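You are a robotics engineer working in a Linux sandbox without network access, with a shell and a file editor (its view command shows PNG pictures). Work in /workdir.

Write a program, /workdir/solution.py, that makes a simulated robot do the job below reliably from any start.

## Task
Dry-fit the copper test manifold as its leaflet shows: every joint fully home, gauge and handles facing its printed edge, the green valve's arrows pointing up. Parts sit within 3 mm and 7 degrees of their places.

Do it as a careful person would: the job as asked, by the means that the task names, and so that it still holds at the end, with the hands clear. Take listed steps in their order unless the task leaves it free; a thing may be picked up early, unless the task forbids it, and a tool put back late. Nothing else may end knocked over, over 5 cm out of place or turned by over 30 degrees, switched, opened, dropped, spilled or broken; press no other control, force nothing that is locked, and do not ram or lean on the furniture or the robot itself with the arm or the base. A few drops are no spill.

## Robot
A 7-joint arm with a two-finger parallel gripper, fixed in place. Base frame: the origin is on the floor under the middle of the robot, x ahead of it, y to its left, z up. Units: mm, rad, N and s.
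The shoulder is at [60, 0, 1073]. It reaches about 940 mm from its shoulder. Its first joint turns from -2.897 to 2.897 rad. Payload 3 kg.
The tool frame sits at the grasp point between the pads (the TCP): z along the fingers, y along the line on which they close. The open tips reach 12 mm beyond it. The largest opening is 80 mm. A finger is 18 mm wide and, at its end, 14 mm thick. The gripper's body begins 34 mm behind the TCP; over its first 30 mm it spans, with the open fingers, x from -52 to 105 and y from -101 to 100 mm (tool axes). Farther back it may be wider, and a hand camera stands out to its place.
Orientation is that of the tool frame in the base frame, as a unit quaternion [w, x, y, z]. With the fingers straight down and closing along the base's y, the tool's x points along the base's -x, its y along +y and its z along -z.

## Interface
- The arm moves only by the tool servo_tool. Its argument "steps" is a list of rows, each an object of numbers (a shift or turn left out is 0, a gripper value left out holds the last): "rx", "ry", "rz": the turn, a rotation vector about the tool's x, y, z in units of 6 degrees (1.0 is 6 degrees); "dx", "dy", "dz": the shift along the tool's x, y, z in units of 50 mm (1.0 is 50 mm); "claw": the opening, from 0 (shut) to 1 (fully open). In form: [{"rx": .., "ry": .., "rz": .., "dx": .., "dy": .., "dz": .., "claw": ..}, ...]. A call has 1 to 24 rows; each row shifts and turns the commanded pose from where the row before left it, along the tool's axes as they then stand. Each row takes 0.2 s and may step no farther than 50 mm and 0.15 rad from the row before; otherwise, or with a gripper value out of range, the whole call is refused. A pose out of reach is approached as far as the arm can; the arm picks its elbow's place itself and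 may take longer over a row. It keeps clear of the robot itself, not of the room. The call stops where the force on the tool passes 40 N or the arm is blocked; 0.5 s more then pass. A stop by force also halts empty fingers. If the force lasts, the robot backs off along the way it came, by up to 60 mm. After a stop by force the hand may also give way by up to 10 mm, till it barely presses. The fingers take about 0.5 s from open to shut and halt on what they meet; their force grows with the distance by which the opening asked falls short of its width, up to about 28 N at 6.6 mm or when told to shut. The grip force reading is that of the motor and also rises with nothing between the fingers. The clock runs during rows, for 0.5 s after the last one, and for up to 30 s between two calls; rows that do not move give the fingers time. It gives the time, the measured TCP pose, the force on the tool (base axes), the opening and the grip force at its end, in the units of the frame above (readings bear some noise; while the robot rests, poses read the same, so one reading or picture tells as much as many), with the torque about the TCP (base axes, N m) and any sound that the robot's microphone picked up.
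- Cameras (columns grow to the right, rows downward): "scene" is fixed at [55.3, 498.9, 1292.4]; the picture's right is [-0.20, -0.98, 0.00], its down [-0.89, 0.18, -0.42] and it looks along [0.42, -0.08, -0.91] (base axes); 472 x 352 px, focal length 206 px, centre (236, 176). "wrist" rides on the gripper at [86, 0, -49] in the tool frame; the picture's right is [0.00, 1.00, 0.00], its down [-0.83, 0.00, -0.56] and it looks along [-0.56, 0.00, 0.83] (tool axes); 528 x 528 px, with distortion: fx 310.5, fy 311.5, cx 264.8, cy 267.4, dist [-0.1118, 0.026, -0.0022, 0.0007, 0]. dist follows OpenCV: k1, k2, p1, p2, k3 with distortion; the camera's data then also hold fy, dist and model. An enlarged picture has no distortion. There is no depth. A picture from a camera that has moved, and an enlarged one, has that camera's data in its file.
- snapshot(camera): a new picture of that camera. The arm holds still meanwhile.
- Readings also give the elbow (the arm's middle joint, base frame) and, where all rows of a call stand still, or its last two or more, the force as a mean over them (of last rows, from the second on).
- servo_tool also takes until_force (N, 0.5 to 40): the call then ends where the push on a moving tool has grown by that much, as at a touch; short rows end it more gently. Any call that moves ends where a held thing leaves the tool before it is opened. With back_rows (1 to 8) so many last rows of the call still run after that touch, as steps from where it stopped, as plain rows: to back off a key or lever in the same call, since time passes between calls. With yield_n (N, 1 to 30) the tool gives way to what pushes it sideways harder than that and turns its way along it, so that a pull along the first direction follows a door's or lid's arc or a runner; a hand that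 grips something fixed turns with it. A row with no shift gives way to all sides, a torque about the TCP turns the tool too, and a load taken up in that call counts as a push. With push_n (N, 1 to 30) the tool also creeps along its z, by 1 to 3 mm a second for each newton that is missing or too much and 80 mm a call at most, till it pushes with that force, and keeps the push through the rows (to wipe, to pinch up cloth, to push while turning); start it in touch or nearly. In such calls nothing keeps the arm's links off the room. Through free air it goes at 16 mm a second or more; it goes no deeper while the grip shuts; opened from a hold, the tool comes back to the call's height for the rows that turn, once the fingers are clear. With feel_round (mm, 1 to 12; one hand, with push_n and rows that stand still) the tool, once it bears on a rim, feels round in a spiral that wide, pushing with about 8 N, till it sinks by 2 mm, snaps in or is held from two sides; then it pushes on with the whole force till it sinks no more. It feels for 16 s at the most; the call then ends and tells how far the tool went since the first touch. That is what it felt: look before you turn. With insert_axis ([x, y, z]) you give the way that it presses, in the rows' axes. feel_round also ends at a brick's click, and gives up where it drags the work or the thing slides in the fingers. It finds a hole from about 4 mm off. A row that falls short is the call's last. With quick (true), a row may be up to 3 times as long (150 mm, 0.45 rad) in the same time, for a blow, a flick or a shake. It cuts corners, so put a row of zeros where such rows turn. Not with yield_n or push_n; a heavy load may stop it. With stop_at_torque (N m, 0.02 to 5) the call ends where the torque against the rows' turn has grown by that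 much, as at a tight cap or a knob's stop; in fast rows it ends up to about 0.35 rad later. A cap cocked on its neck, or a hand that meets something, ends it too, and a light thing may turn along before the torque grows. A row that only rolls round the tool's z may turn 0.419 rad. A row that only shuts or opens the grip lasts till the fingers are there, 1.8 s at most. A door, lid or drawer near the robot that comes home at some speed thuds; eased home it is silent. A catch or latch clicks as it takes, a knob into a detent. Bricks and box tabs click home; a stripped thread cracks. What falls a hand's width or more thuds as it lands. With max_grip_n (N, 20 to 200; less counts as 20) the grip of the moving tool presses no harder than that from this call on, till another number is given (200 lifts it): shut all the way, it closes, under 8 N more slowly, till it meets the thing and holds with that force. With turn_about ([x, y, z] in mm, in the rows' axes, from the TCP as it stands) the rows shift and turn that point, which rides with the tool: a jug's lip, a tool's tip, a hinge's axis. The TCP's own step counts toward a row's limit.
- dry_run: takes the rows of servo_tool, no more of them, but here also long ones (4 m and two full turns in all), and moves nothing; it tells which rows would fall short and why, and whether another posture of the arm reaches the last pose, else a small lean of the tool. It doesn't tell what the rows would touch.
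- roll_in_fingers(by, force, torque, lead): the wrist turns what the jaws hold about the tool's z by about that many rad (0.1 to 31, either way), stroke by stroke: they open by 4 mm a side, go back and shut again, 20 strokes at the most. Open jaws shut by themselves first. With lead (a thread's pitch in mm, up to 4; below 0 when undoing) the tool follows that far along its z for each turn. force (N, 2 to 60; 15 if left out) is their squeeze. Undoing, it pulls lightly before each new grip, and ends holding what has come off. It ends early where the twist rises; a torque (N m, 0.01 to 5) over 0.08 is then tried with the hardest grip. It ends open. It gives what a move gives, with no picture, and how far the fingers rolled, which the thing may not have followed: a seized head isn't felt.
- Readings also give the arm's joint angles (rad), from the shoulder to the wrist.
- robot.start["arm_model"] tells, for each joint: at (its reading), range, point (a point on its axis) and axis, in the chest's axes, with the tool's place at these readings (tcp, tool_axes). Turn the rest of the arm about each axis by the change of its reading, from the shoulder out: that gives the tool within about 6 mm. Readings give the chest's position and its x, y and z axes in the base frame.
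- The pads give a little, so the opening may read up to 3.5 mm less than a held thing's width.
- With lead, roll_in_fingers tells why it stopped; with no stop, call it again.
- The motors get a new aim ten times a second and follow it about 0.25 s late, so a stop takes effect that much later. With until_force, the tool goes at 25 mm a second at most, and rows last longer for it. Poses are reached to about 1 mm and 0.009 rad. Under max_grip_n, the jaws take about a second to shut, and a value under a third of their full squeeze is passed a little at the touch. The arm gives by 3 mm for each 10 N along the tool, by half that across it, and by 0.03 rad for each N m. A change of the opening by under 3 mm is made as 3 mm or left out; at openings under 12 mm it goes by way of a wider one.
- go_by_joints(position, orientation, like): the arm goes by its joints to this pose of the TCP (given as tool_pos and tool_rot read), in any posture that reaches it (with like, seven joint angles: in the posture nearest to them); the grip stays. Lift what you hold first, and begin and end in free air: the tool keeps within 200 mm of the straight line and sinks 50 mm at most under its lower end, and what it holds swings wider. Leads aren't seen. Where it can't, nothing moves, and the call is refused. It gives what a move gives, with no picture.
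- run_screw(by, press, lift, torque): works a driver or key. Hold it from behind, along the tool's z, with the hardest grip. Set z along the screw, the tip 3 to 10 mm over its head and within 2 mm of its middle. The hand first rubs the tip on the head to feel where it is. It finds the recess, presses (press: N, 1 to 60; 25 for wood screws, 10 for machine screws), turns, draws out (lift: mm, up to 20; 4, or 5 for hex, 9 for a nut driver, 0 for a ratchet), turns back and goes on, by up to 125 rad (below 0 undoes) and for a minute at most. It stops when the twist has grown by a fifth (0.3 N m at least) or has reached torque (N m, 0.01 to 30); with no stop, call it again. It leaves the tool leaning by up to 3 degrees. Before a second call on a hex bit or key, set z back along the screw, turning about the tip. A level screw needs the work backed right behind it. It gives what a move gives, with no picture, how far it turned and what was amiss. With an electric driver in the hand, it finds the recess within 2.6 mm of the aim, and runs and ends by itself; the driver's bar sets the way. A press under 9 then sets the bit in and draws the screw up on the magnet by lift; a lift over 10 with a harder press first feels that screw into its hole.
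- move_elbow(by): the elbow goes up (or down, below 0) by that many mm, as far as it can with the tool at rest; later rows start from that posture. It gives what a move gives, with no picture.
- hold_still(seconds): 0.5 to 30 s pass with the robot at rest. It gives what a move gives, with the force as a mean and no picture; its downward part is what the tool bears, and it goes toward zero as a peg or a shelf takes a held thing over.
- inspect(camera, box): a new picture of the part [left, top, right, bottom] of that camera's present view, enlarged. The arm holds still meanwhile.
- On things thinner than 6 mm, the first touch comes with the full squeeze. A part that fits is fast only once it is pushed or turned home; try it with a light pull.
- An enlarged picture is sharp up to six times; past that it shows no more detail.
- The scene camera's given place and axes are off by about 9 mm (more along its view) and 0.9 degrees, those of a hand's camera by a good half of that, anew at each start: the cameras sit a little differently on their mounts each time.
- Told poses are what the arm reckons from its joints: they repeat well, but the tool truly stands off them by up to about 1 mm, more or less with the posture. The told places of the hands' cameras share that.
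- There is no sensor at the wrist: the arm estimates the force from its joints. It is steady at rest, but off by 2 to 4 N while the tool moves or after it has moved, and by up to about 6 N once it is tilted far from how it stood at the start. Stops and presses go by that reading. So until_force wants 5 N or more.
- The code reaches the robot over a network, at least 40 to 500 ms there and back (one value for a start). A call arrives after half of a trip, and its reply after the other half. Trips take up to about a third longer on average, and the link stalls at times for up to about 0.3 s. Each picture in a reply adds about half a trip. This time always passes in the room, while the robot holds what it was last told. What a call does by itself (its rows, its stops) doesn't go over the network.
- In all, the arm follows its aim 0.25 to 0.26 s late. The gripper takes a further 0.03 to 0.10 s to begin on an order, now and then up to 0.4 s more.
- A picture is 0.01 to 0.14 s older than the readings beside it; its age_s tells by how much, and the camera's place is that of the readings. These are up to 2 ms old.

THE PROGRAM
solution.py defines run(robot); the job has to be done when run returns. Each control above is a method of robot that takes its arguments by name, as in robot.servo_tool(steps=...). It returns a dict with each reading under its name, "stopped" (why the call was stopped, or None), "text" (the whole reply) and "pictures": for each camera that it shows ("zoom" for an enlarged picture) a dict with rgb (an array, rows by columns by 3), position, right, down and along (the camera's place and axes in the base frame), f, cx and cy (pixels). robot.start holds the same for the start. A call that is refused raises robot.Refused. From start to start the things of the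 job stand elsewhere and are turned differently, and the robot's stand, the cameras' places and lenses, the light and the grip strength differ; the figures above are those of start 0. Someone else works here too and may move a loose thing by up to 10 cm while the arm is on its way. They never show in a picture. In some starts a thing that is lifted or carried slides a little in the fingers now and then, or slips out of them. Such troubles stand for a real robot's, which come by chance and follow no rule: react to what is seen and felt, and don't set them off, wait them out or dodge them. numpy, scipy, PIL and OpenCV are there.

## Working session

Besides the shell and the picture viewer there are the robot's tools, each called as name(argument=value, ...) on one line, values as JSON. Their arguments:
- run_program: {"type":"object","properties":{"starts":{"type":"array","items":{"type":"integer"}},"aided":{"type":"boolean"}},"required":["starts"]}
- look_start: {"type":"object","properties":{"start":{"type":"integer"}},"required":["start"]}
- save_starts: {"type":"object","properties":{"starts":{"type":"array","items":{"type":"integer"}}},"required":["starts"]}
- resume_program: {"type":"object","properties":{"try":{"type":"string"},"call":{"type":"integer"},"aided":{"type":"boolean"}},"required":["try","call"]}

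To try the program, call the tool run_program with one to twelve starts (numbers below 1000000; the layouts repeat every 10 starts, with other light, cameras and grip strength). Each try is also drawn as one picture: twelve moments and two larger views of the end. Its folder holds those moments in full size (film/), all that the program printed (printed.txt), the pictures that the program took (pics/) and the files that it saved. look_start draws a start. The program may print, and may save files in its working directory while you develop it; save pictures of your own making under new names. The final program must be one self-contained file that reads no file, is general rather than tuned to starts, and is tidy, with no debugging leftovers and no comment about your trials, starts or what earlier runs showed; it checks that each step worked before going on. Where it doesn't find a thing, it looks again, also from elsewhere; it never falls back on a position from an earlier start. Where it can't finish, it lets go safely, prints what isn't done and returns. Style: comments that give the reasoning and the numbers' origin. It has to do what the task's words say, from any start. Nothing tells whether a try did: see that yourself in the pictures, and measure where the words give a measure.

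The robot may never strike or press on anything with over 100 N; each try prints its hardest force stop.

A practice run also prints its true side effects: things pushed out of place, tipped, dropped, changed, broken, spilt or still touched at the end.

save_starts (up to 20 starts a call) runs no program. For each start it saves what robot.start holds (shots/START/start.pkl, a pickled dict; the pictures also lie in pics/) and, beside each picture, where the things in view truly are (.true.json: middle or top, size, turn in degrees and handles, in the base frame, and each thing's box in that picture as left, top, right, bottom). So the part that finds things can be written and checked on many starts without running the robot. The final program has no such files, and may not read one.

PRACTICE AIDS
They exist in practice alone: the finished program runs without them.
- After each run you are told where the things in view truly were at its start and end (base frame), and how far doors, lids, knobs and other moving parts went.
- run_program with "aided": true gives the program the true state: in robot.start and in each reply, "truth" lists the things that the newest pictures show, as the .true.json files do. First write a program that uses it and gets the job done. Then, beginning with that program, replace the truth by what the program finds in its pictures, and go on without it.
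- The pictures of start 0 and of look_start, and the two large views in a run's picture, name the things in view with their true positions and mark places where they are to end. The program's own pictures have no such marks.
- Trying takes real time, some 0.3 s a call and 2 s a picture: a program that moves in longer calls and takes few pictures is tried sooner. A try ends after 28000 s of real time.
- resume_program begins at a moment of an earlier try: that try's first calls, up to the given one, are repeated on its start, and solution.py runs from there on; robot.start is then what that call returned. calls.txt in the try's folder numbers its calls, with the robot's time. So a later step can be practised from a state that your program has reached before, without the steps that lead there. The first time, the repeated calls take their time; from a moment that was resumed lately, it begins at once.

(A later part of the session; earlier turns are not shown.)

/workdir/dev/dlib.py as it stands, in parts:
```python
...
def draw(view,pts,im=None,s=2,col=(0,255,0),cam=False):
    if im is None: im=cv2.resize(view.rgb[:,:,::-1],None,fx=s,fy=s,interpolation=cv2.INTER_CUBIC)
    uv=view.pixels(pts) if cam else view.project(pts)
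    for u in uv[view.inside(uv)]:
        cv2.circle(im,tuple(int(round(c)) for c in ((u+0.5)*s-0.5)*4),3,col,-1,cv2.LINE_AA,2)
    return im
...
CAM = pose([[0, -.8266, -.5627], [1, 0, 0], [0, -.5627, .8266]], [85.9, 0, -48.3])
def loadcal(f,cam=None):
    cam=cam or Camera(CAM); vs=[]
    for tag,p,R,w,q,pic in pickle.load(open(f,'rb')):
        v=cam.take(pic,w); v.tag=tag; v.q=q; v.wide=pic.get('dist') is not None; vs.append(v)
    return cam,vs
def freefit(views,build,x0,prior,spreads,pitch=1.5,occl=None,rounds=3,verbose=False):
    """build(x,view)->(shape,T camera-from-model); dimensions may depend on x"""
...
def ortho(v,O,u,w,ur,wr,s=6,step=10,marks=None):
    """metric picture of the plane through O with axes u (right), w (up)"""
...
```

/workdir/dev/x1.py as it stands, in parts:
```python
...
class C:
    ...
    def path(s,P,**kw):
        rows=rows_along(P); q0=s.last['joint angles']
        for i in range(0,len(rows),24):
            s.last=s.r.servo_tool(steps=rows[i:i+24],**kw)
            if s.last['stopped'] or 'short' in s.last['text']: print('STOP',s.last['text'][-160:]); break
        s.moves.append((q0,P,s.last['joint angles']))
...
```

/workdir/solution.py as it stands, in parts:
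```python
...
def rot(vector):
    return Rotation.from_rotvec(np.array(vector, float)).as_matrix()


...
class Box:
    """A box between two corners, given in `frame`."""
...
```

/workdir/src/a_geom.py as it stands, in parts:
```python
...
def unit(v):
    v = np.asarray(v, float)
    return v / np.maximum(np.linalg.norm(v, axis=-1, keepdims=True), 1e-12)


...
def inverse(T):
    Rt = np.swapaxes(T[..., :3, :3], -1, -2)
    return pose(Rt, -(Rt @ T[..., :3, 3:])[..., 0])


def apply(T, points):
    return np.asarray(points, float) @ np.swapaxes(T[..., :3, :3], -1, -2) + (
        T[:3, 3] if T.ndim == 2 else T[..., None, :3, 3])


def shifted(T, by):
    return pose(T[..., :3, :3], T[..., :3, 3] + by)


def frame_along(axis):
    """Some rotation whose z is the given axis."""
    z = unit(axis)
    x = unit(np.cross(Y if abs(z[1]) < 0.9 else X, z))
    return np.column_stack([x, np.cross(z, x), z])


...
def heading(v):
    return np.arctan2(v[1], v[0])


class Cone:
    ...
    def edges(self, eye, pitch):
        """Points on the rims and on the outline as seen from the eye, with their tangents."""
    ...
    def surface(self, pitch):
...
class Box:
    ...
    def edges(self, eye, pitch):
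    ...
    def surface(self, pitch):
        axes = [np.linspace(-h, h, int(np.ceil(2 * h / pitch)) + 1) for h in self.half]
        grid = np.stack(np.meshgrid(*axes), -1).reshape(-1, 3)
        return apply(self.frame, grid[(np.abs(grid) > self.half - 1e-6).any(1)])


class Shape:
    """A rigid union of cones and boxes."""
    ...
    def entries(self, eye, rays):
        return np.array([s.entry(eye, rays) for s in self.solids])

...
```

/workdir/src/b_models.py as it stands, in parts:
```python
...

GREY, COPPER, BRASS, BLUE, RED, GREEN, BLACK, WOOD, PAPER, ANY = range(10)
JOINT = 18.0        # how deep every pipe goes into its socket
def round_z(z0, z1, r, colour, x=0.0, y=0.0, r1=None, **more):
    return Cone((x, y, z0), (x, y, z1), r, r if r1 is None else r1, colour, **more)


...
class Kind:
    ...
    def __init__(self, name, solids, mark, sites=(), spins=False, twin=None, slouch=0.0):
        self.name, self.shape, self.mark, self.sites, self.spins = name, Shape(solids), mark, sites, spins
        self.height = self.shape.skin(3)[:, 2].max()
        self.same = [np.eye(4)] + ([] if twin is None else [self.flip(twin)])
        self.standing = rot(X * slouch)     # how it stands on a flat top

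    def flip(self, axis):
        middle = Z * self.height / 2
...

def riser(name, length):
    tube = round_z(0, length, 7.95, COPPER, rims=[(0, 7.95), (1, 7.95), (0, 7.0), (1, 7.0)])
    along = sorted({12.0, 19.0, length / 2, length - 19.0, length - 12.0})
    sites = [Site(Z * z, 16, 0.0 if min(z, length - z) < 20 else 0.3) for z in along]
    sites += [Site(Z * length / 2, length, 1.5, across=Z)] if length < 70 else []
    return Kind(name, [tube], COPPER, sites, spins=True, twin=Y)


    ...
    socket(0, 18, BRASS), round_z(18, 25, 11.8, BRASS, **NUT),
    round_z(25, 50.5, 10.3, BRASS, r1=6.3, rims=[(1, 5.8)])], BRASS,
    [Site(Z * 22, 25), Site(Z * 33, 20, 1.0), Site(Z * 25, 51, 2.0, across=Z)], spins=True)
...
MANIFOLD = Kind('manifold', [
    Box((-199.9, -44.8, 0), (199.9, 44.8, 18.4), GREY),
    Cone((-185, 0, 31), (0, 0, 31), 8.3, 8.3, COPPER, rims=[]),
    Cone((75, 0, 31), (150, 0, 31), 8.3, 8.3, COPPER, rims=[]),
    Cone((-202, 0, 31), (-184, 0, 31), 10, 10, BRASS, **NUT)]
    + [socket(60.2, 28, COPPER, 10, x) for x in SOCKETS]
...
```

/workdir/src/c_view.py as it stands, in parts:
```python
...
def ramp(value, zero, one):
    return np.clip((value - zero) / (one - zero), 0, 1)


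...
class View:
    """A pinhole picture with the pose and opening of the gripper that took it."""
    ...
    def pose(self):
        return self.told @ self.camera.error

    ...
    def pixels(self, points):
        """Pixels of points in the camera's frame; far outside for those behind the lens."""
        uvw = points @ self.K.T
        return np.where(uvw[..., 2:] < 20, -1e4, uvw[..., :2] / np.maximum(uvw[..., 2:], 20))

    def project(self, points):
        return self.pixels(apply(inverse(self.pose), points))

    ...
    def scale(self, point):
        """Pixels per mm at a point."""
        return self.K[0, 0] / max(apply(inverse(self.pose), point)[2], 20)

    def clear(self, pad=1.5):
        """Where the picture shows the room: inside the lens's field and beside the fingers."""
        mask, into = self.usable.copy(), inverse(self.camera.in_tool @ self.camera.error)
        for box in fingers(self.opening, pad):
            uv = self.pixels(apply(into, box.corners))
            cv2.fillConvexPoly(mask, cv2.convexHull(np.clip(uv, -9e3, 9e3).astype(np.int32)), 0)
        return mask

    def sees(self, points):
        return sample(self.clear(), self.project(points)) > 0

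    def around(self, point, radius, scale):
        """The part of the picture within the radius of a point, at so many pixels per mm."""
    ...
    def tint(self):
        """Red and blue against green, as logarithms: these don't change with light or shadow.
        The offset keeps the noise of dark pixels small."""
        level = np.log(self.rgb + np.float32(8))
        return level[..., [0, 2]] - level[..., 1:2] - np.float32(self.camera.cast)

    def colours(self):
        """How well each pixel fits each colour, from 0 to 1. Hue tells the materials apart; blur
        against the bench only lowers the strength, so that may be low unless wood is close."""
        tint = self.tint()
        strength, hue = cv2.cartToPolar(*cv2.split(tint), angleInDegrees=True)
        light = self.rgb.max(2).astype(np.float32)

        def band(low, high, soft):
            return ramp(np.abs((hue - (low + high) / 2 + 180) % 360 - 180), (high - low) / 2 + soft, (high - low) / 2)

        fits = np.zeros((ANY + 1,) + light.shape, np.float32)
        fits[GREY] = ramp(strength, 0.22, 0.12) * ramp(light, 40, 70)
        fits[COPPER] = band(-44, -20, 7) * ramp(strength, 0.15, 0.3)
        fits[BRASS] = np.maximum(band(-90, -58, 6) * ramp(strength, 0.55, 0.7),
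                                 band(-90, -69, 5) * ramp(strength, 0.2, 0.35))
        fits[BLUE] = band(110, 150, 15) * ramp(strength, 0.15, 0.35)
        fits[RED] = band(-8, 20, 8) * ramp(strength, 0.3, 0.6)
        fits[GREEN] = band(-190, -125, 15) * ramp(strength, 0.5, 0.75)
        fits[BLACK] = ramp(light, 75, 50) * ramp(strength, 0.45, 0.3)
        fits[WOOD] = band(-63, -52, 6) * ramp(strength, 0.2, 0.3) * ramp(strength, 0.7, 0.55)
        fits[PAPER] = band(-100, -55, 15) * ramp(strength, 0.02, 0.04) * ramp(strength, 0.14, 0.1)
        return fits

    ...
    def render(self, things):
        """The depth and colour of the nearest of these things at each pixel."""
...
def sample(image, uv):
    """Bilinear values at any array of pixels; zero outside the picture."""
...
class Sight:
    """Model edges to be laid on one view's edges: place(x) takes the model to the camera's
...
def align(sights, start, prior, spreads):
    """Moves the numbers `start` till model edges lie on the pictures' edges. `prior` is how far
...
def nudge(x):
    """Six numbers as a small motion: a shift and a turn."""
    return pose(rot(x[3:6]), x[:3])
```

View /workdir/view/m.png

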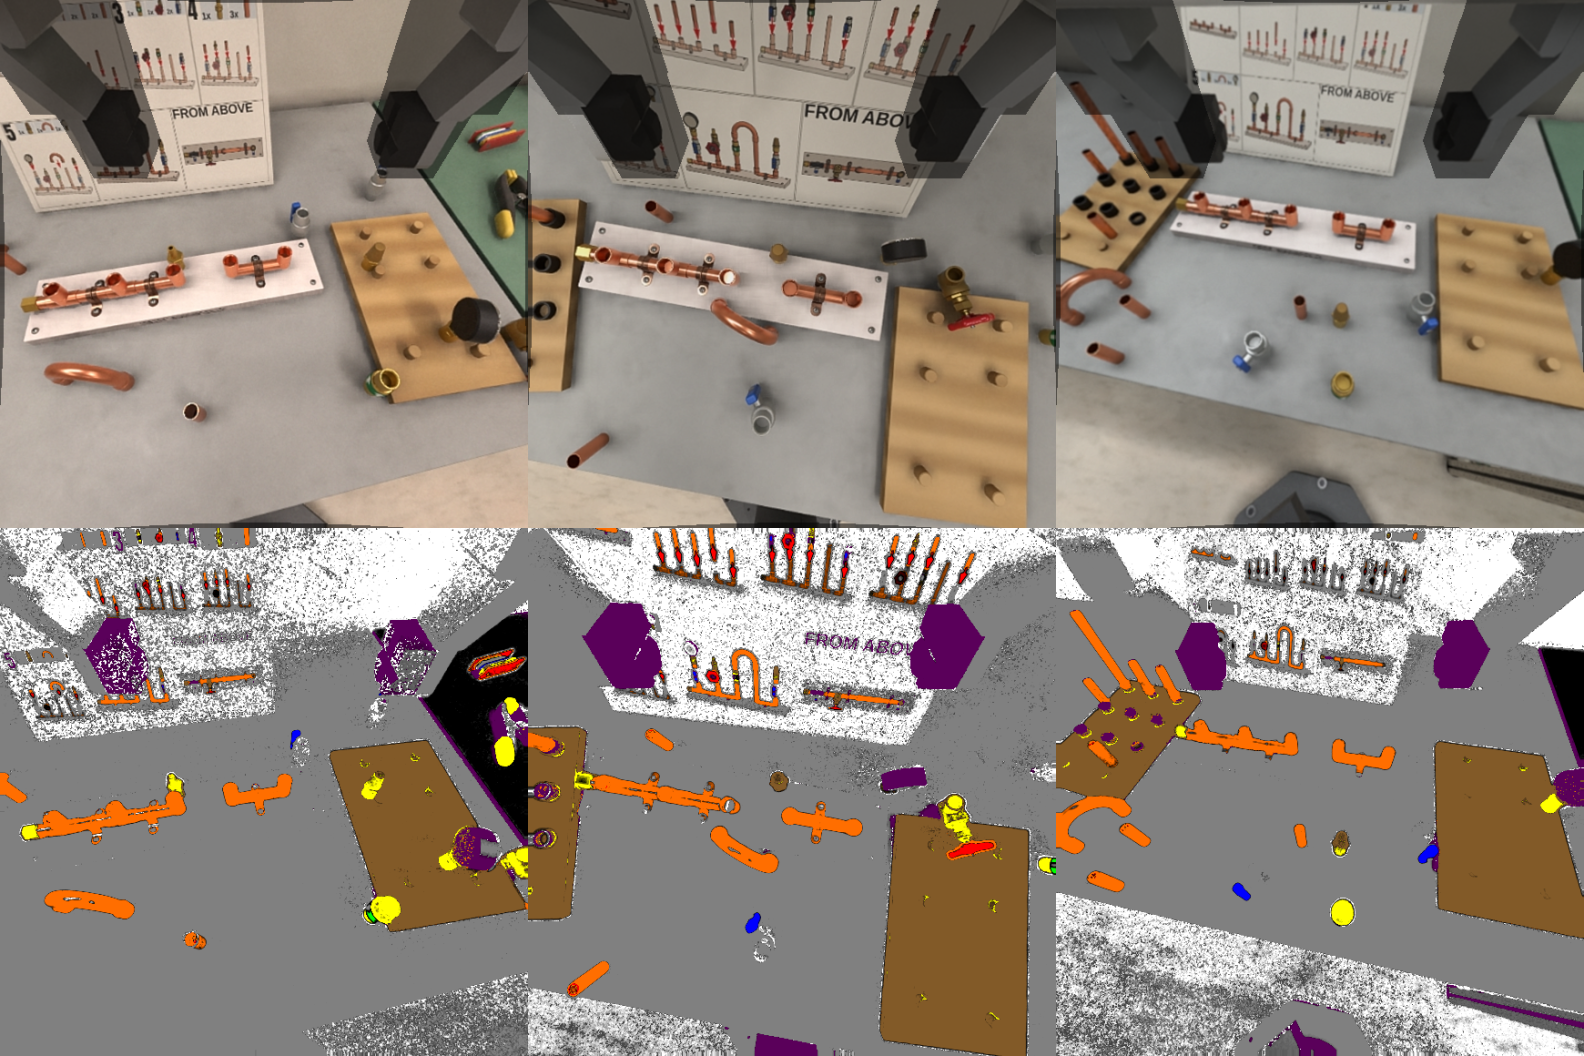

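```bash
cd /workdir; python - <<'EOF'
s=open('/workdir/src/b_models.py').read()
s=s.replace("GREY, COPPER, BRASS, BLUE, RED, GREEN, BLACK, WOOD, PAPER, ANY = range(10)","GREY, COPPER, BRASS, BLUE, RED, GREEN, BLACK, WOOD, TAN, PAPER, ANY = range(11)")
s=s.replace("round_z(25, 50.5, 10.3, BRASS, r1=6.3, rims=[(1, 5.8)])], BRASS,","round_z(25, 50.5, 10.3, TAN, r1=6.3, rims=[(1, 5.8)])], BRASS,")
s=s.replace('''        self.standing = rot(X * slouch)     # how it stands on a flat top
''','''        self.standing = rot(X * slouch)     # how it stands on a flat top
        self.looks = None                   # filled in by looks_of
''')
s=s.replace('''def riser(name''','''class Thing:
    """A thing of some kind at a pose in the base frame."""

    def __init__(self, kind, where):
        self.kind, self.pose = kind, where

    @property
    def centre(self):
        return apply(self.pose, self.kind.shape.centre)

    def skin(self, pitch):
        return apply(self.pose, self.kind.shape.skin(pitch))

    def distance(self, points):
        return self.kind.shape.distance(apply(inverse(self.pose), points))


def riser(name''')
open('/workdir/src/b_models.py','w').write(s)
s=open('/workdir/src/c_view.py').read()
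s=s.replace("fits = np.zeros((ANY + 1,) + light.shape, np.float32)","fits = np.ones((ANY + 1,) + light.shape, np.float32)")
s=s.replace("        fits[PAPER] =","        fits[TAN] = band(-80, -54, 6) * ramp(strength, 0.2, 0.35)\n        fits[PAPER] =")
open('/workdir/src/c_view.py','w').write(s)
EOF
cat > src/e_search.py <<'EOF'


# ----------------------------------------------------------------------------- finding things

RANDOM = np.random.default_rng(0)


def sphere(n):
    """Directions spread evenly by the golden angle."""
    z, turn = 1 - (2 * np.arange(n) + 1) / n, np.arange(n) * np.pi * (3 - np.sqrt(5))
    return np.column_stack([np.sqrt(1 - z * z) * np.cos(turn), np.sqrt(1 - z * z) * np.sin(turn), z])


DIRECTIONS = sphere(120)    # about 18 degrees apart, which moves a pipe's outline by 1 % of its radius


def looks_of(kind, faces=110, edges=90):
    """What a kind shows toward each direction: points on its faces with their colours and the
    area that each stands for, and points on its edges with their tangents and share of length."""
    if kind.looks is None:
        shape, looks = kind.shape, []
        corners = np.vstack([s.corners for s in shape.solids]) - shape.centre
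        colours = np.array([s.colour for s in shape.solids])
        for direction in DIRECTIONS:
            eye, R = shape.centre + 30 * shape.reach * direction, frame_along(direction)
            low, high = (corners @ R).min(0)[:2], (corners @ R).max(0)[:2]
            grid = np.stack(np.meshgrid(*np.linspace(low, high, 36).T), -1).reshape(-1, 2)
            cell = (high - low) / 35
            rays = shape.centre + (grid + RANDOM.uniform(-0.5, 0.5, grid.shape) * cell) @ R[:, :2].T - eye
            t = shape.entries(eye, rays)
            hits = np.flatnonzero(np.isfinite(t.min(0)))
            i = hits[np.linspace(0, len(hits) - 1, faces).astype(int)]
            pitch = shape.reach / 25
            points, tangents = shape.edges(eye, pitch)
            j = np.linspace(0, len(points) - 1, edges).astype(int)
            seen = np.linalg.norm(np.cross(tangents[j], direction), axis=1)
            looks.append((eye + rays[i] * t.min(0)[i, None], colours[t.argmin(0)[i]],
                          len(hits) * cell.prod() / faces, points[j], tangents[j],
                          seen * len(points) * pitch / edges))
        kind.looks = [np.array(column, int if k == 1 else np.float32) for k, column in enumerate(zip(*looks))]
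    return kind.looks


class Evidence:
    """One view, ready to judge guesses. A pixel speaks for a guess as far as it fits the guess's
    colour better than that of what is already known to be there."""

    def __init__(self, view, known):
        self.view, self.clear = view, view.clear()
        self.fits = view.colours()
        self.depth, colour = view.render(known)
        expected = np.take_along_axis(self.fits, np.where(colour < 0, GREY, colour)[None], 0)
        self.gain = (self.fits - np.maximum(expected, 0.35)) * self.clear
        self.gain[ANY] = 0
        self.grain = view.grain() * self.clear
        self.depth = np.where(self.clear > 0, self.depth, 0)
        self.blurred = {}

    def maps(self, kind, blur):
        """The maps of gain and grain, blurred by so many pixels."""
        colours = tuple(sorted({s.colour for s in kind.shape.solids}))
        if (colours, blur) not in self.blurred:
            gain = np.zeros_like(self.gain)
            for c in colours:
                gain[c] = cv2.GaussianBlur(self.gain[c], (0, 0), blur)
            # Blur spreads a thin edge out, so it's raised again.
            grain = [cv2.GaussianBlur(g, (0, 0), blur) * np.hypot(1, blur / 1.5) for g in self.grain]
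            self.blurred[colours, blur] = gain.reshape(len(gain), -1), [g.ravel() for g in grain]
        return self.blurred[colours, blur]

    def spots(self, P, points, slack):
        """The pixels (flat index and u, v) of each guess's points, and whether they're in sight."""
        uvw = points @ np.swapaxes(P[:, :, :3], 1, 2) + P[:, None, :, 3]
        depth = np.maximum(uvw[..., 2], 1)
        u, v = uvw[..., 0] / depth, uvw[..., 1] / depth
        width, height = self.view.size
        inside = (u > 0) & (u < width - 1) & (v > 0) & (v < height - 1) & (depth > 20)
        index = np.where(inside, (v + 0.5).astype(np.int32) * width + (u + 0.5).astype(np.int32), 0)
        return index, u, v, inside & (depth < self.depth.ravel()[index] + slack)

    def facing(self, kind, poses):
        toward = ((self.view.eye - poses[:, :3, 3])[:, None] @ poses[:, :3, :3])[:, 0] - kind.shape.centre
        bins = (toward @ DIRECTIONS.T).argmax(1)
        return [column[bins] for column in looks_of(kind)], (self.view.matrix @ poses).astype(np.float32)

    def score(self, kind, poses, blur):
        """The area (mm^2) that speaks for each pose; an edge counts as a strip a twelfth of the
        thing's reach wide, and a missing one counts against it."""
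        (faces, colours, area, edges, tangents, length), P = self.facing(kind, poses)
        gain, grain = self.maps(kind, blur)
        index, _, _, seen = self.spots(P, faces, 3 + blur)
        score = area * (gain[colours, index] * seen).sum(1)
        index, u, v, seen = self.spots(P, edges, 3 + blur)
        step = tangents @ np.swapaxes(P[:, :, :3], 1, 2)
        du, dv = step[..., 0] - u * step[..., 2], step[..., 1] - v * step[..., 2]
        match = ((dv * dv - du * du) * grain[0][index] - 2 * du * dv * grain[1][index]) / (du * du + dv * dv + 1e-9)
        return score + kind.shape.reach / 12 * ((np.minimum(match, 1) - 0.25) * seen * length).sum(1)

    def tally(self, thing):
        """Of the thing's coloured faces: the share that is in sight, and the share that is in
        sight and has the right colour."""
        (faces, colours, *_), P = self.facing(thing.kind, thing.pose[None])
        index, _, _, seen = self.spots(P, faces, 3)
        counts = (colours != GREY) & (colours != ANY)
        fit = self.fits.reshape(len(self.fits), -1)[colours, index]
        return np.array([(seen & counts).sum(), (fit * (seen & counts)).sum()]) / max(counts.sum(), 8)


def search(kind, sheets, guesses, penalty, flat=False, keep=24):
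    """The best pose near any of the guesses, and its score. The best guesses breed: each is
    replaced by its best random neighbour, while the blur and the steps shrink together. Steps
    go by the pixel, so the sheets' scale sets how far the search reaches."""
    centre = kind.shape.centre
    pixel = 1 / np.mean([sheet.view.scale(apply(guesses[0], centre)) for sheet in sheets])

    def judge(poses, blur):
        return np.mean([sheet.score(kind, poses, blur) for sheet in sheets], 0) - penalty(kind, poses)

    scores = judge(guesses, 3.0)
    for blur in (3.0, 2.0, 1.3, 0.8):
        best = np.argsort(-scores)[:keep]
        guesses, keep = guesses[best], max(keep // 2, 3)
        for shrink in (1.0, 0.7, 0.5):
            poses = np.repeat(guesses, 14, 0)
            step = RANDOM.normal(0, blur * pixel * shrink, (len(poses), 6)) * ([1, 1, 0, 0, 0, 1] if flat else 1)
            step *= RANDOM.random(step.shape) < 0.6
            step[::14] = 0
            R, middle = rot(step[:, 3:] * 2 / kind.shape.reach) @ poses[:, :3, :3], apply(poses, centre[None])[:, 0]
            poses = pose(R, middle + step[:, :3] - R @ centre)
            scores = judge(poses, blur).reshape(-1, 14)
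            guesses, scores = poses[np.arange(len(scores)) * 14 + scores.argmax(1)], scores.max(1)
    return guesses[scores.argmax()], scores.max()


def outline_in(view, kind, known, pitch):
    """A function from a pose to the kind's edges that this view shows."""
    depth = np.where(view.clear() > 0, view.render(known)[0], 0)
    depth = cv2.erode(np.minimum(depth, 1e4).astype(np.float32), np.ones((3, 3), np.uint8))

    def outline(T):
        points, tangents = kind.shape.edges(apply(inverse(T), view.eye), pitch)
        local = apply(inverse(view.pose) @ T, points)
        seen = local[:, 2] < sample(depth, view.pixels(local)) + 4
        return points[seen], tangents[seen]
    return outline


def polish(thing, views, known, prior, spreads):
    """Lays the thing's edges on those in the views. `prior` holds how far it may shift along the
    base's axes and turn about them. Gives the new thing, the errors and the share of edges met."""
    kind, centre = thing.kind, thing.centre

    def moved(x):
        return pose(p=centre) @ nudge(x) @ pose(p=-centre) @ thing.pose

    sights = []
    for view in views:
        view = view.around(centre, kind.shape.reach + 8, min(view.scale(centre), 4.0))
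        outline = outline_in(view, kind, known, max(1.5, kind.shape.reach / 50))
        sights.append(Sight(view, lambda x, outline=outline: outline(moved(x)),
                            lambda x, into=inverse(view.pose): into @ moved(x)))
    x, errors, met = align(sights, np.zeros(6), prior, spreads)
    return Thing(kind, moved(x)), errors, met


def volume(sheets, colours, frame, low, high, pitch):
    """For each colour, its mean gain over the views at the points of a box in a frame, as an
    array by z, y and x. It's high only where the views agree that something new is there."""
    count = np.maximum(((np.array(high) - low) / pitch).astype(int), 1)
    total = np.zeros((len(colours) + 1,) + tuple(count[::-1]), np.float32)
    for sheet in sheets:
        maps = [*np.maximum(sheet.gain[colours], -0.3), sheet.clear.astype(np.float32)]
        maps = [cv2.merge(maps[i:i + 4]) for i in range(0, len(maps), 4)]
        P = sheet.view.matrix @ frame @ pose(np.eye(3) * pitch, low)
        u, v = np.meshgrid(np.arange(count[0]), np.arange(count[1]))
        for k in range(count[2]):
            H = np.column_stack([P[:, 0], P[:, 1], P[:, 3] + k * P[:, 2]])
            ahead = H[2, 0] * u + H[2, 1] * v + H[2, 2] > 50
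            layer = np.dstack([cv2.warpPerspective(m, H, tuple(count[:2]), flags=cv2.WARP_INVERSE_MAP) for m in maps])
            total[:, k] += np.moveaxis(layer, 2, 0) * ahead
    return total[:-1] / np.maximum(total[-1], 2.5)


def peaks(field, frame, low, pitch, least):
    """The field's local maxima as (value, point in the base frame), the highest first."""
    field = ndimage.gaussian_filter(field, 0.8)
    where = np.argwhere((field == ndimage.maximum_filter(field, 5)) & (field > least))
    found = zip(field[tuple(where.T)], apply(frame, low + where[:, ::-1] * pitch))
    return sorted(found, key=lambda peak: -peak[0])


def guesses_at(kind, seeds, n, turns):
    """Poses with these turns that put a point of the kind's mark colour on one of the seeds."""
    marked = [s for s in kind.shape.solids if s.colour == kind.mark]
    points = np.vstack([(s.surface(max(4, kind.shape.reach / 20)) * 0.7 + 0.3 * s.corners.mean(0)) for s in marked])
    anchors = points[RANDOM.integers(len(points), size=n)]
    return pose(turns, np.array(seeds)[RANDOM.integers(len(seeds), size=n)] - (turns @ anchors[..., None])[..., 0])


def any_heading(n):
    return rot(np.outer(RANDOM.uniform(-np.pi, np.pi, n), Z))
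EOF
cat > dev/t.py <<'EOF'
import sys; sys.path.insert(0,'/workdir/dev')
from dlib import *
def cast(cam,vs):
    t=np.vstack([v.tint()[::4,::4].reshape(-1,2) for v in vs if v.wide]); H,e0,e1=np.histogram2d(t[:,0],t[:,1],60,[[-.15,.15]]*2); H=ndimage.gaussian_filter(H,1.5); i,j=np.unravel_index(H.argmax(),H.shape); cam.cast=np.array([e0[i],e1[j]])+.0025
def shrink(v,k):
    size=(v.size*k).astype(int); g=size/v.size; move=np.eye(3); move[:2]=np.column_stack([np.diag(g),0.5*g-0.5])
    return View(v.camera,cv2.resize(v.rgb,tuple(size),interpolation=cv2.INTER_AREA),move@v.K,v.told,cv2.resize(v.usable,tuple(size),interpolation=cv2.INTER_NEAREST),v.opening)
def pad_edges(w):
    P,T=[],[]
    for s in (1,-1):
        h=w/2; a,z0,z1,t,tf=8.35,-5.62,10.11,9.5,8.09
        for A,B in (((a,h+3,z1),(a,h+t-1,z1)),((-a,h+3,z0),(-a,h+tf-1,z0)),((a,h+t,z0+1),(a,h+t,z1-1)),((1-a,h+tf,z0),(a-1,h+tf,z0))):
            A,B=np.array(A)*[1,s,1],np.array(B)*[1,s,1]; n=int(np.linalg.norm(B-A)/0.6); P.append(np.linspace(A,B,n)); T.append(np.tile(unit(B-A),(n,1)))
    return np.vstack(P),np.vstack(T)
if __name__=='__main__':
  out={}
  for s in range(10,20):
    cam,vs=loadcal(f'/workdir/runs/009_start{s}/cal.pkl'); cast(cam,vs); ws=[v for v in vs if v.wide]
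    t=time.time()
    sheets=[Evidence(shrink(v,0.4),[]) for v in ws]
    low=np.array([-400,-700,730+30]); f=volume(sheets,[COPPER],np.eye(4),low,[1000,1000,730+45],6)
    pk=peaks(f[0],np.eye(4),low,6,0.15); seeds=[p for _,p in pk]
    use=[sh for sh in sheets if sh.view.sees(np.array(seeds)).mean()>0.35]
    g=guesses_at(MANIFOLD,seeds,6000,any_heading(6000)); g[:,2,3]=730
    T,sc=search(MANIFOLD,use,g,lambda k,p:0,flat=True,keep=48); t1=time.time()-t
    M=Thing(MANIFOLD,T)
    def place(x): return shifted(pose(rot(Z*x[9]))@pose(T[:3,:3]),T[:3,3]+x[6:9])
    sights=[]
    for v in ws:
        if v.sees(M.skin(20)).mean()<0.3: continue
        o=outline_in(v,MANIFOLD,[],5)
        sights.append(Sight(v,lambda x,o=o:(setattr(cam,'error',nudge(x)),o(place(x)))[1],lambda x,v=v:inverse(v.told@nudge(x))@place(x)))
    prior=[6,6,6,.012,.012,.012,15,15,10,.05]
    x,e,met=align(sights,np.zeros(10),prior,[8,5,3,2,1,0.6]); x1=x.copy(); cam.error=nudge(x)
    pads=[Sight(v,lambda x,v=v:pad_edges(v.opening),lambda x:inverse(CAM@nudge(x))) for v in vs if not v.wide]
    x,e,met2=align(sights+pads,x,prior,[2,1.2,0.6,0.3]); cam.error=nudge(x)
    print(s,len(seeds),len(use),int(sc),round(t1,1),round(time.time()-t,1),x1[:3],x[:3],x[3:6]*1000,place(x)[:3,3],round(np.degrees(heading(place(x)[:3,0])),1),round(met,2),round(met2,2),e[:3])
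    out[s]=(cam.error,cam.cast,place(x))
  pickle.dump(out,open('/workdir/dev/cal9.pkl','wb'))
EOF
python dev/t.py
```

```text
10 20 8 13694 1.7 2.8 [-4.07  0.53  5.72] [-4.46 -0.94  5.76] [0.68 6.49 4.07] [452.23 410.09 729.53] -45.0 0.76 0.76 [0.14 0.15 0.12]
11 18 6 16753 0.6 1.6 [1.47 5.71 4.65] [3.81 3.41 5.39] [ 3.49 -6.35 -4.12] [311.02 551.81 729.87] -45.0 0.76 0.76 [0.14 0.14 0.12]
12 22 8 16730 0.7 1.8 [-0.38  2.54  0.73] [-0.59  1.35  0.8 ] [ 0.71 -1.68 -4.72] [559.96  19.92 728.82] -90.0 0.8 0.81 [0.13 0.14 0.1 ]
13 18 7 11175 0.7 1.7 [-2.63  4.29  9.22] [-1.89  2.7   9.93] [ 1.51 -0.42 -3.6 ] [609.65 170.   729.05] -90.0 0.75 0.75 [0.13 0.15 0.14]
14 22 8 14859 0.8 1.9 [ 0.76  0.37 -3.66] [ 1.25 -0.8  -3.1 ] [-2.58  4.96 -6.34] [382.19 481.02 729.15] -45.0 0.83 0.84 [0.14 0.13 0.1 ]
15 22 7 15451 0.6 1.7 [-1.5   4.75 -3.23] [-2.38  3.89 -2.76] [ 0.45 -1.47  9.47] [417.15 446.03 728.9 ] -45.0 0.77 0.78 [0.14 0.13 0.1 ]
16 16 6 13133 0.6 1.5 [ 0.7  -1.33 -9.74] [ 1.32 -1.02 -6.22] [16.51  6.02  6.26] [347.68 515.59 727.95] -45.1 0.78 0.71 [0.27 0.23 0.28]
17 20 6 15691 0.5 1.5 [ 3.08  3.14 -3.32] [ 3.33  1.75 -2.64] [-2.49  2.46  4.15] [659.84 220.61 729.17] -90.0 0.81 0.82 [0.14 0.14 0.11]
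18 24 8 15697 0.7 1.8 [ 0.71 -0.85  4.9 ] [ 0.82 -2.21  5.06] [-6.87  1.57 -3.52] [610.43 120.2  729.18] -90.0 0.79 0.79 [0.14 0.14 0.11]
19 19 8 16623 0.7 1.8 [-0.71  0.03 -0.97] [ 1.37 -1.12 -1.14] [-0.36 -4.65 -0.29] [560.01 121.01 729.59] -89.9 0.77 0.79 [0.13 0.12 0.1 ]
```

```bash
cd /workdir; cat >> dev/dlib.py <<'EOF'
def survey(s):
    cam,vs=loadcal(f'/workdir/runs/009_start{s}/cal.pkl'); cam.error,cam.cast,M=pickle.load(open('/workdir/dev/cal9.pkl','rb'))[s]
    return cam,[v for v in vs if v.wide],M
EOF
python - <<'EOF'
import sys; sys.path.insert(0,'dev')
from dlib import *
cam,ws,M=survey(14)
D=np.radians
ims=[]
for k,P,yaw,z in ((6,[143,677],-38,763),(7,[143,677],-38,747.5),(10,[568,222],-41,763)):
    R=rot(Z*D(yaw)); ims.append(ortho(ws[k],[*P,z],R@X,R@Y,(-100,100),(-150,150),2,20))
a=np.hstack(ims)
R=rot(Z*D(-50)); T=pose(R,[451,744,729.3])
ims=[]
for k in (2,4,9):
    v=ws[k]; im=cv2.resize(v.rgb[:,:,::-1],None,fx=1,fy=1)
    B=Shape([Box((-210,-96.5,0),(210,96.5,265),0)]).solids[0].edges(None,3)[0]
    ims.append(draw(v,apply(T,B),im,1)[::-1,::-1][:400,:,:])
b=np.hstack(ims)[:,:1700]
cv2.imwrite('view/m.png',np.vstack([np.pad(a,((0,0),(0,b.shape[1]-a.shape[1]),(0,0))),b]))
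EOF
```

```text
(no output)
```

View /workdir/view/m.png

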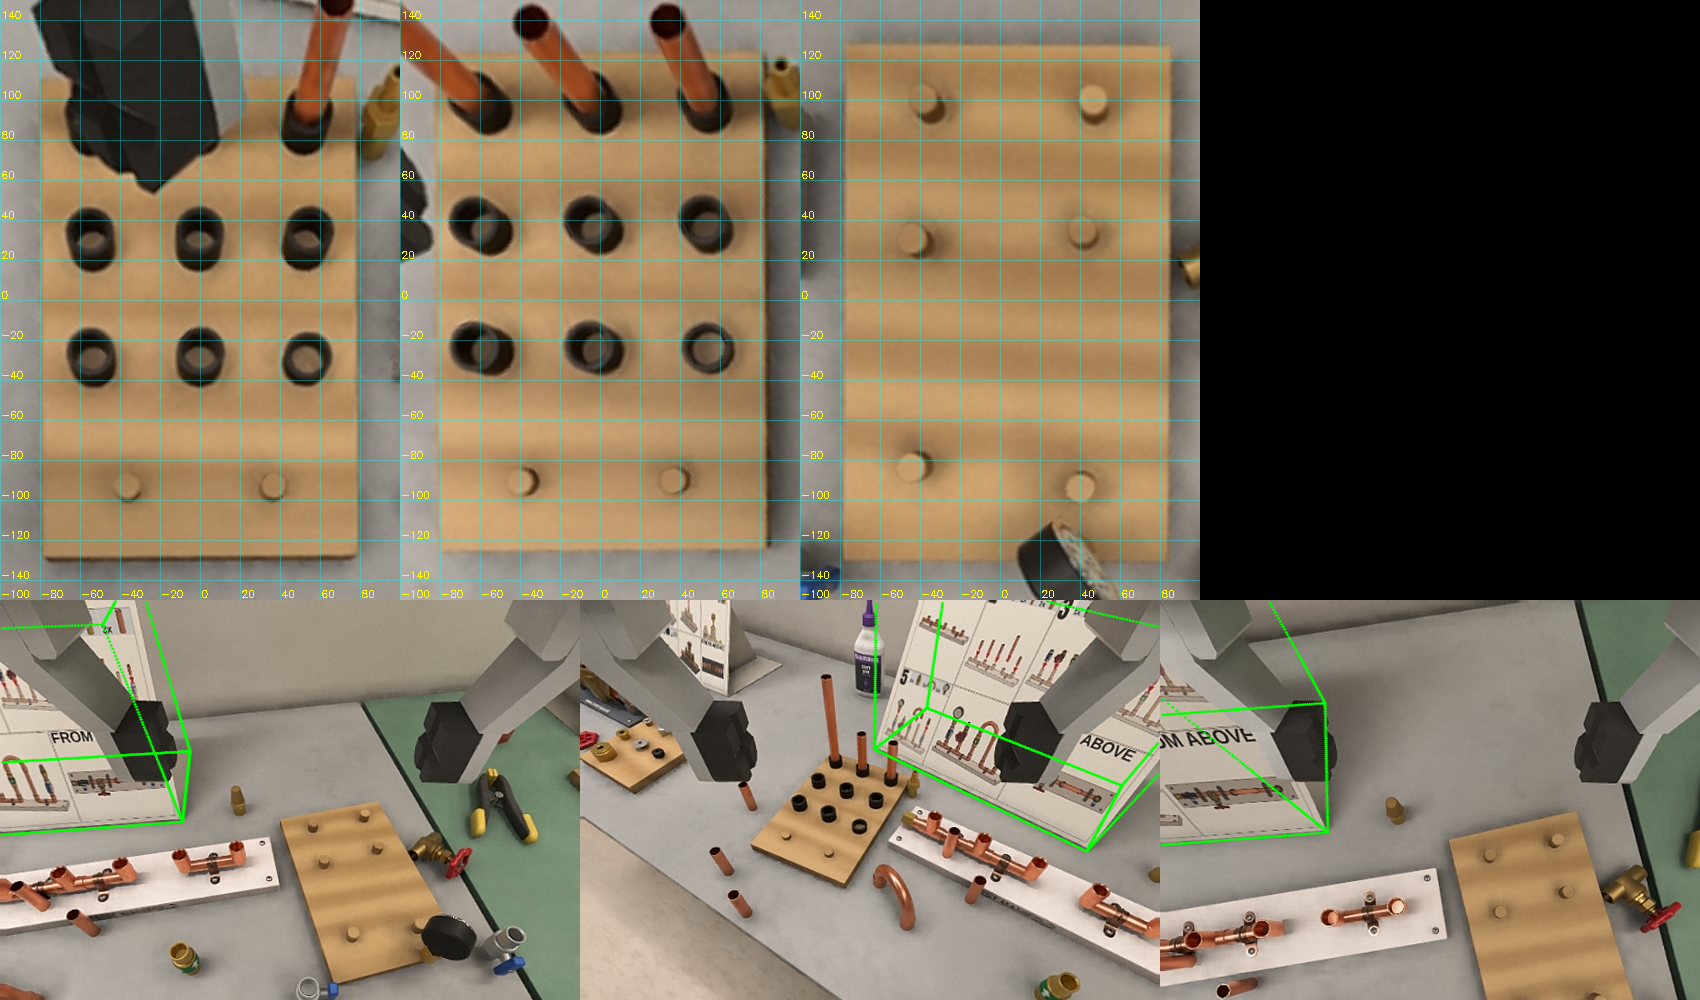

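```bash
cd /workdir; python - <<'EOF'
import sys; sys.path.insert(0,'dev')
from dlib import *
D=np.radians
occ=lambda v,P: sample(v.clear(),v.pixels(P))<1
for s,P,yaw in ((14,[568,222],-41),(13,[509,-138],-87),(16,[530,248],-45),(15,[605,165],-39)):
    cam,ws,M=survey(s); z0=M[2,3]
    def build(x,v):
        sh=Shape([Box((-x[3],-x[4],0),(x[3],x[4],x[5]),0)]+[round_z(x[5],x[6],x[7],0,x[8+2*i],x[9+2*i],rims=[(1,x[7])]) for i in range(6)])
        return sh,inverse(v.pose)@pose(rot(Z*x[2]),[x[0],x[1],z0])
    x0=[*P,D(yaw),85,135,18,34,7,-37.5,98,46,100,-42,31,42,35,-44,-82,40,-93]
    vs=[v for v in ws if v.sees(np.array([[*P,z0]]))[0]]
    x,e,r=freefit(vs,build,x0,[3,3,.03,2,2,1,1,.5]+[3]*12,[2,1,.6],3,occ,2); print(s,x[:2],x[3:].round(1))
cam,ws,M=survey(14); z0=M[2,3]
def build(x,v):
    sh=Shape([Box((-x[3],-x[4],0),(x[3],x[4],x[5]),0)]+[round_z(x[5],x[6],x[7],0,a*x[8],b,rims=[(1,x[7])]) for a in(-1,0,1) for b in x[9:12]]+[round_z(x[5],34,7,0,a*x[12],x[13],rims=[(1,7)]) for a in(-1,1)])
    return sh,inverse(v.pose)@pose(rot(Z*x[2]),[x[0],x[1],z0])
x,e,r=freefit([ws[k] for k in (3,4,5,6,7,8)],build,[143,677,D(-38),82.5,125,18,34,12.5,55,-25,35,95,37.5,-90],[3,3,.03,2,2,1,2,1,1,2,2,2,2,2],[2,1,.6],3,occ,2); print(x.round(1))
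T=pose(rot(Z*D(-50)),[451,744,z0])@pose(p=[0,-96.5,0])
for al in np.arange(16,30,1.5):
    u,w=np.meshgrid(np.arange(-205,205,1.5),np.arange(5,270,1.5)); P=apply(T@pose(rot(-X*D(al))),np.stack([u,0*u,w],-1))
    st=[]
    for v in ws:
        im=sample(v.rgb,v.project(P)).mean(2); im=im-ndimage.gaussian_filter(im,8); im[~v.sees(P)]=np.nan; st.append(im)
    st=np.array(st); n=np.isfinite(st).sum(0); a=np.nansum(st,0)**2-np.nansum(st**2,0); print(al,round((a/np.maximum(n-1,1)).sum()/np.nansum(st**2),3),end='; ')
EOF
```

```text
14 [569.11 222.19] [ 84.8 134.8  18.   33.6   6.9 -39.2  99.1  45.1  99.8 -43.9  30.3  40.9  34.6 -44.7 -84.3  39.9 -94.3]
13 [ 508.7  -138.03] [ 84.7 134.7  18.2  33.8   6.9 -39.7  99.3  45.1  99.9 -44.   30.9  41.   35.  -44.5 -84.   40.1 -94.4]
16 [531.1  246.52] [ 84.7 134.3  17.7  33.2   6.9 -39.6  99.   44.9  99.4 -44.1  30.9  39.7  34.9 -45.  -83.6  39.8 -93.9]
15 [606.01 165.45] [ 84.9 134.9  17.6  33.3   6.8 -38.4  98.4  45.2 100.  -44.   30.1  40.9  34.6 -45.  -84.4  40.  -95. ]
[142.8 677.   -0.7  82.3 124.9  17.4  32.7  11.9  55.1 -25.1  35.1  95.2  37.2 -90.5]
16.0 0.183; 17.5 0.214; 19.0 0.256; 20.5 0.302; 22.0 0.35; 23.5 0.413; 25.0 0.481; 26.5 0.556; 28.0 0.651; 29.5 0.7; 
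```

```bash
cd /workdir; python - <<'EOF'
import sys; sys.path.insert(0,'dev')
from dlib import *
D=np.radians
cam,ws,M=survey(14); z0=M[2,3]
T=pose(rot(Z*D(-50)),[451,744,z0])@pose(p=[0,-96.5,0])
best=[]
for y0 in (-2,0,2):
  for al in np.arange(28,33,1.):
    u,w=np.meshgrid(np.arange(-205,205,1.5),np.arange(5,270,1.5)); P=apply(T@pose(rot(-X*D(al)),[0,y0,0]),np.stack([u,0*u,w],-1))
    st=[]
    for v in ws:
        im=sample(v.rgb,v.project(P)).mean(2); im=im-ndimage.gaussian_filter(im,8); im[~v.sees(P)]=np.nan; st.append(im)
    st=np.array(st); n=np.isfinite(st).sum(0); a=np.nansum(st,0)**2-np.nansum(st**2,0); best.append((round((a/np.maximum(n-1,1)).sum()/np.nansum(st**2),3),y0,al))
print(sorted(best)[-3:]); _,y0,al=max(best)
F=T@pose(rot(-X*D(al)),[0,y0,0])
grid([ortho(ws[k],F[:3,3],F[:3,0],F[:3,2],(-240,240),(-20,330),1.3,50) for k in (3,4)],2,'view/m.png')
EOF
```

```text
[(np.float64(0.683), 2, np.float64(28.0)), (np.float64(0.703), 0, np.float64(29.0)), (np.float64(0.72), -2, np.float64(30.0))]
```

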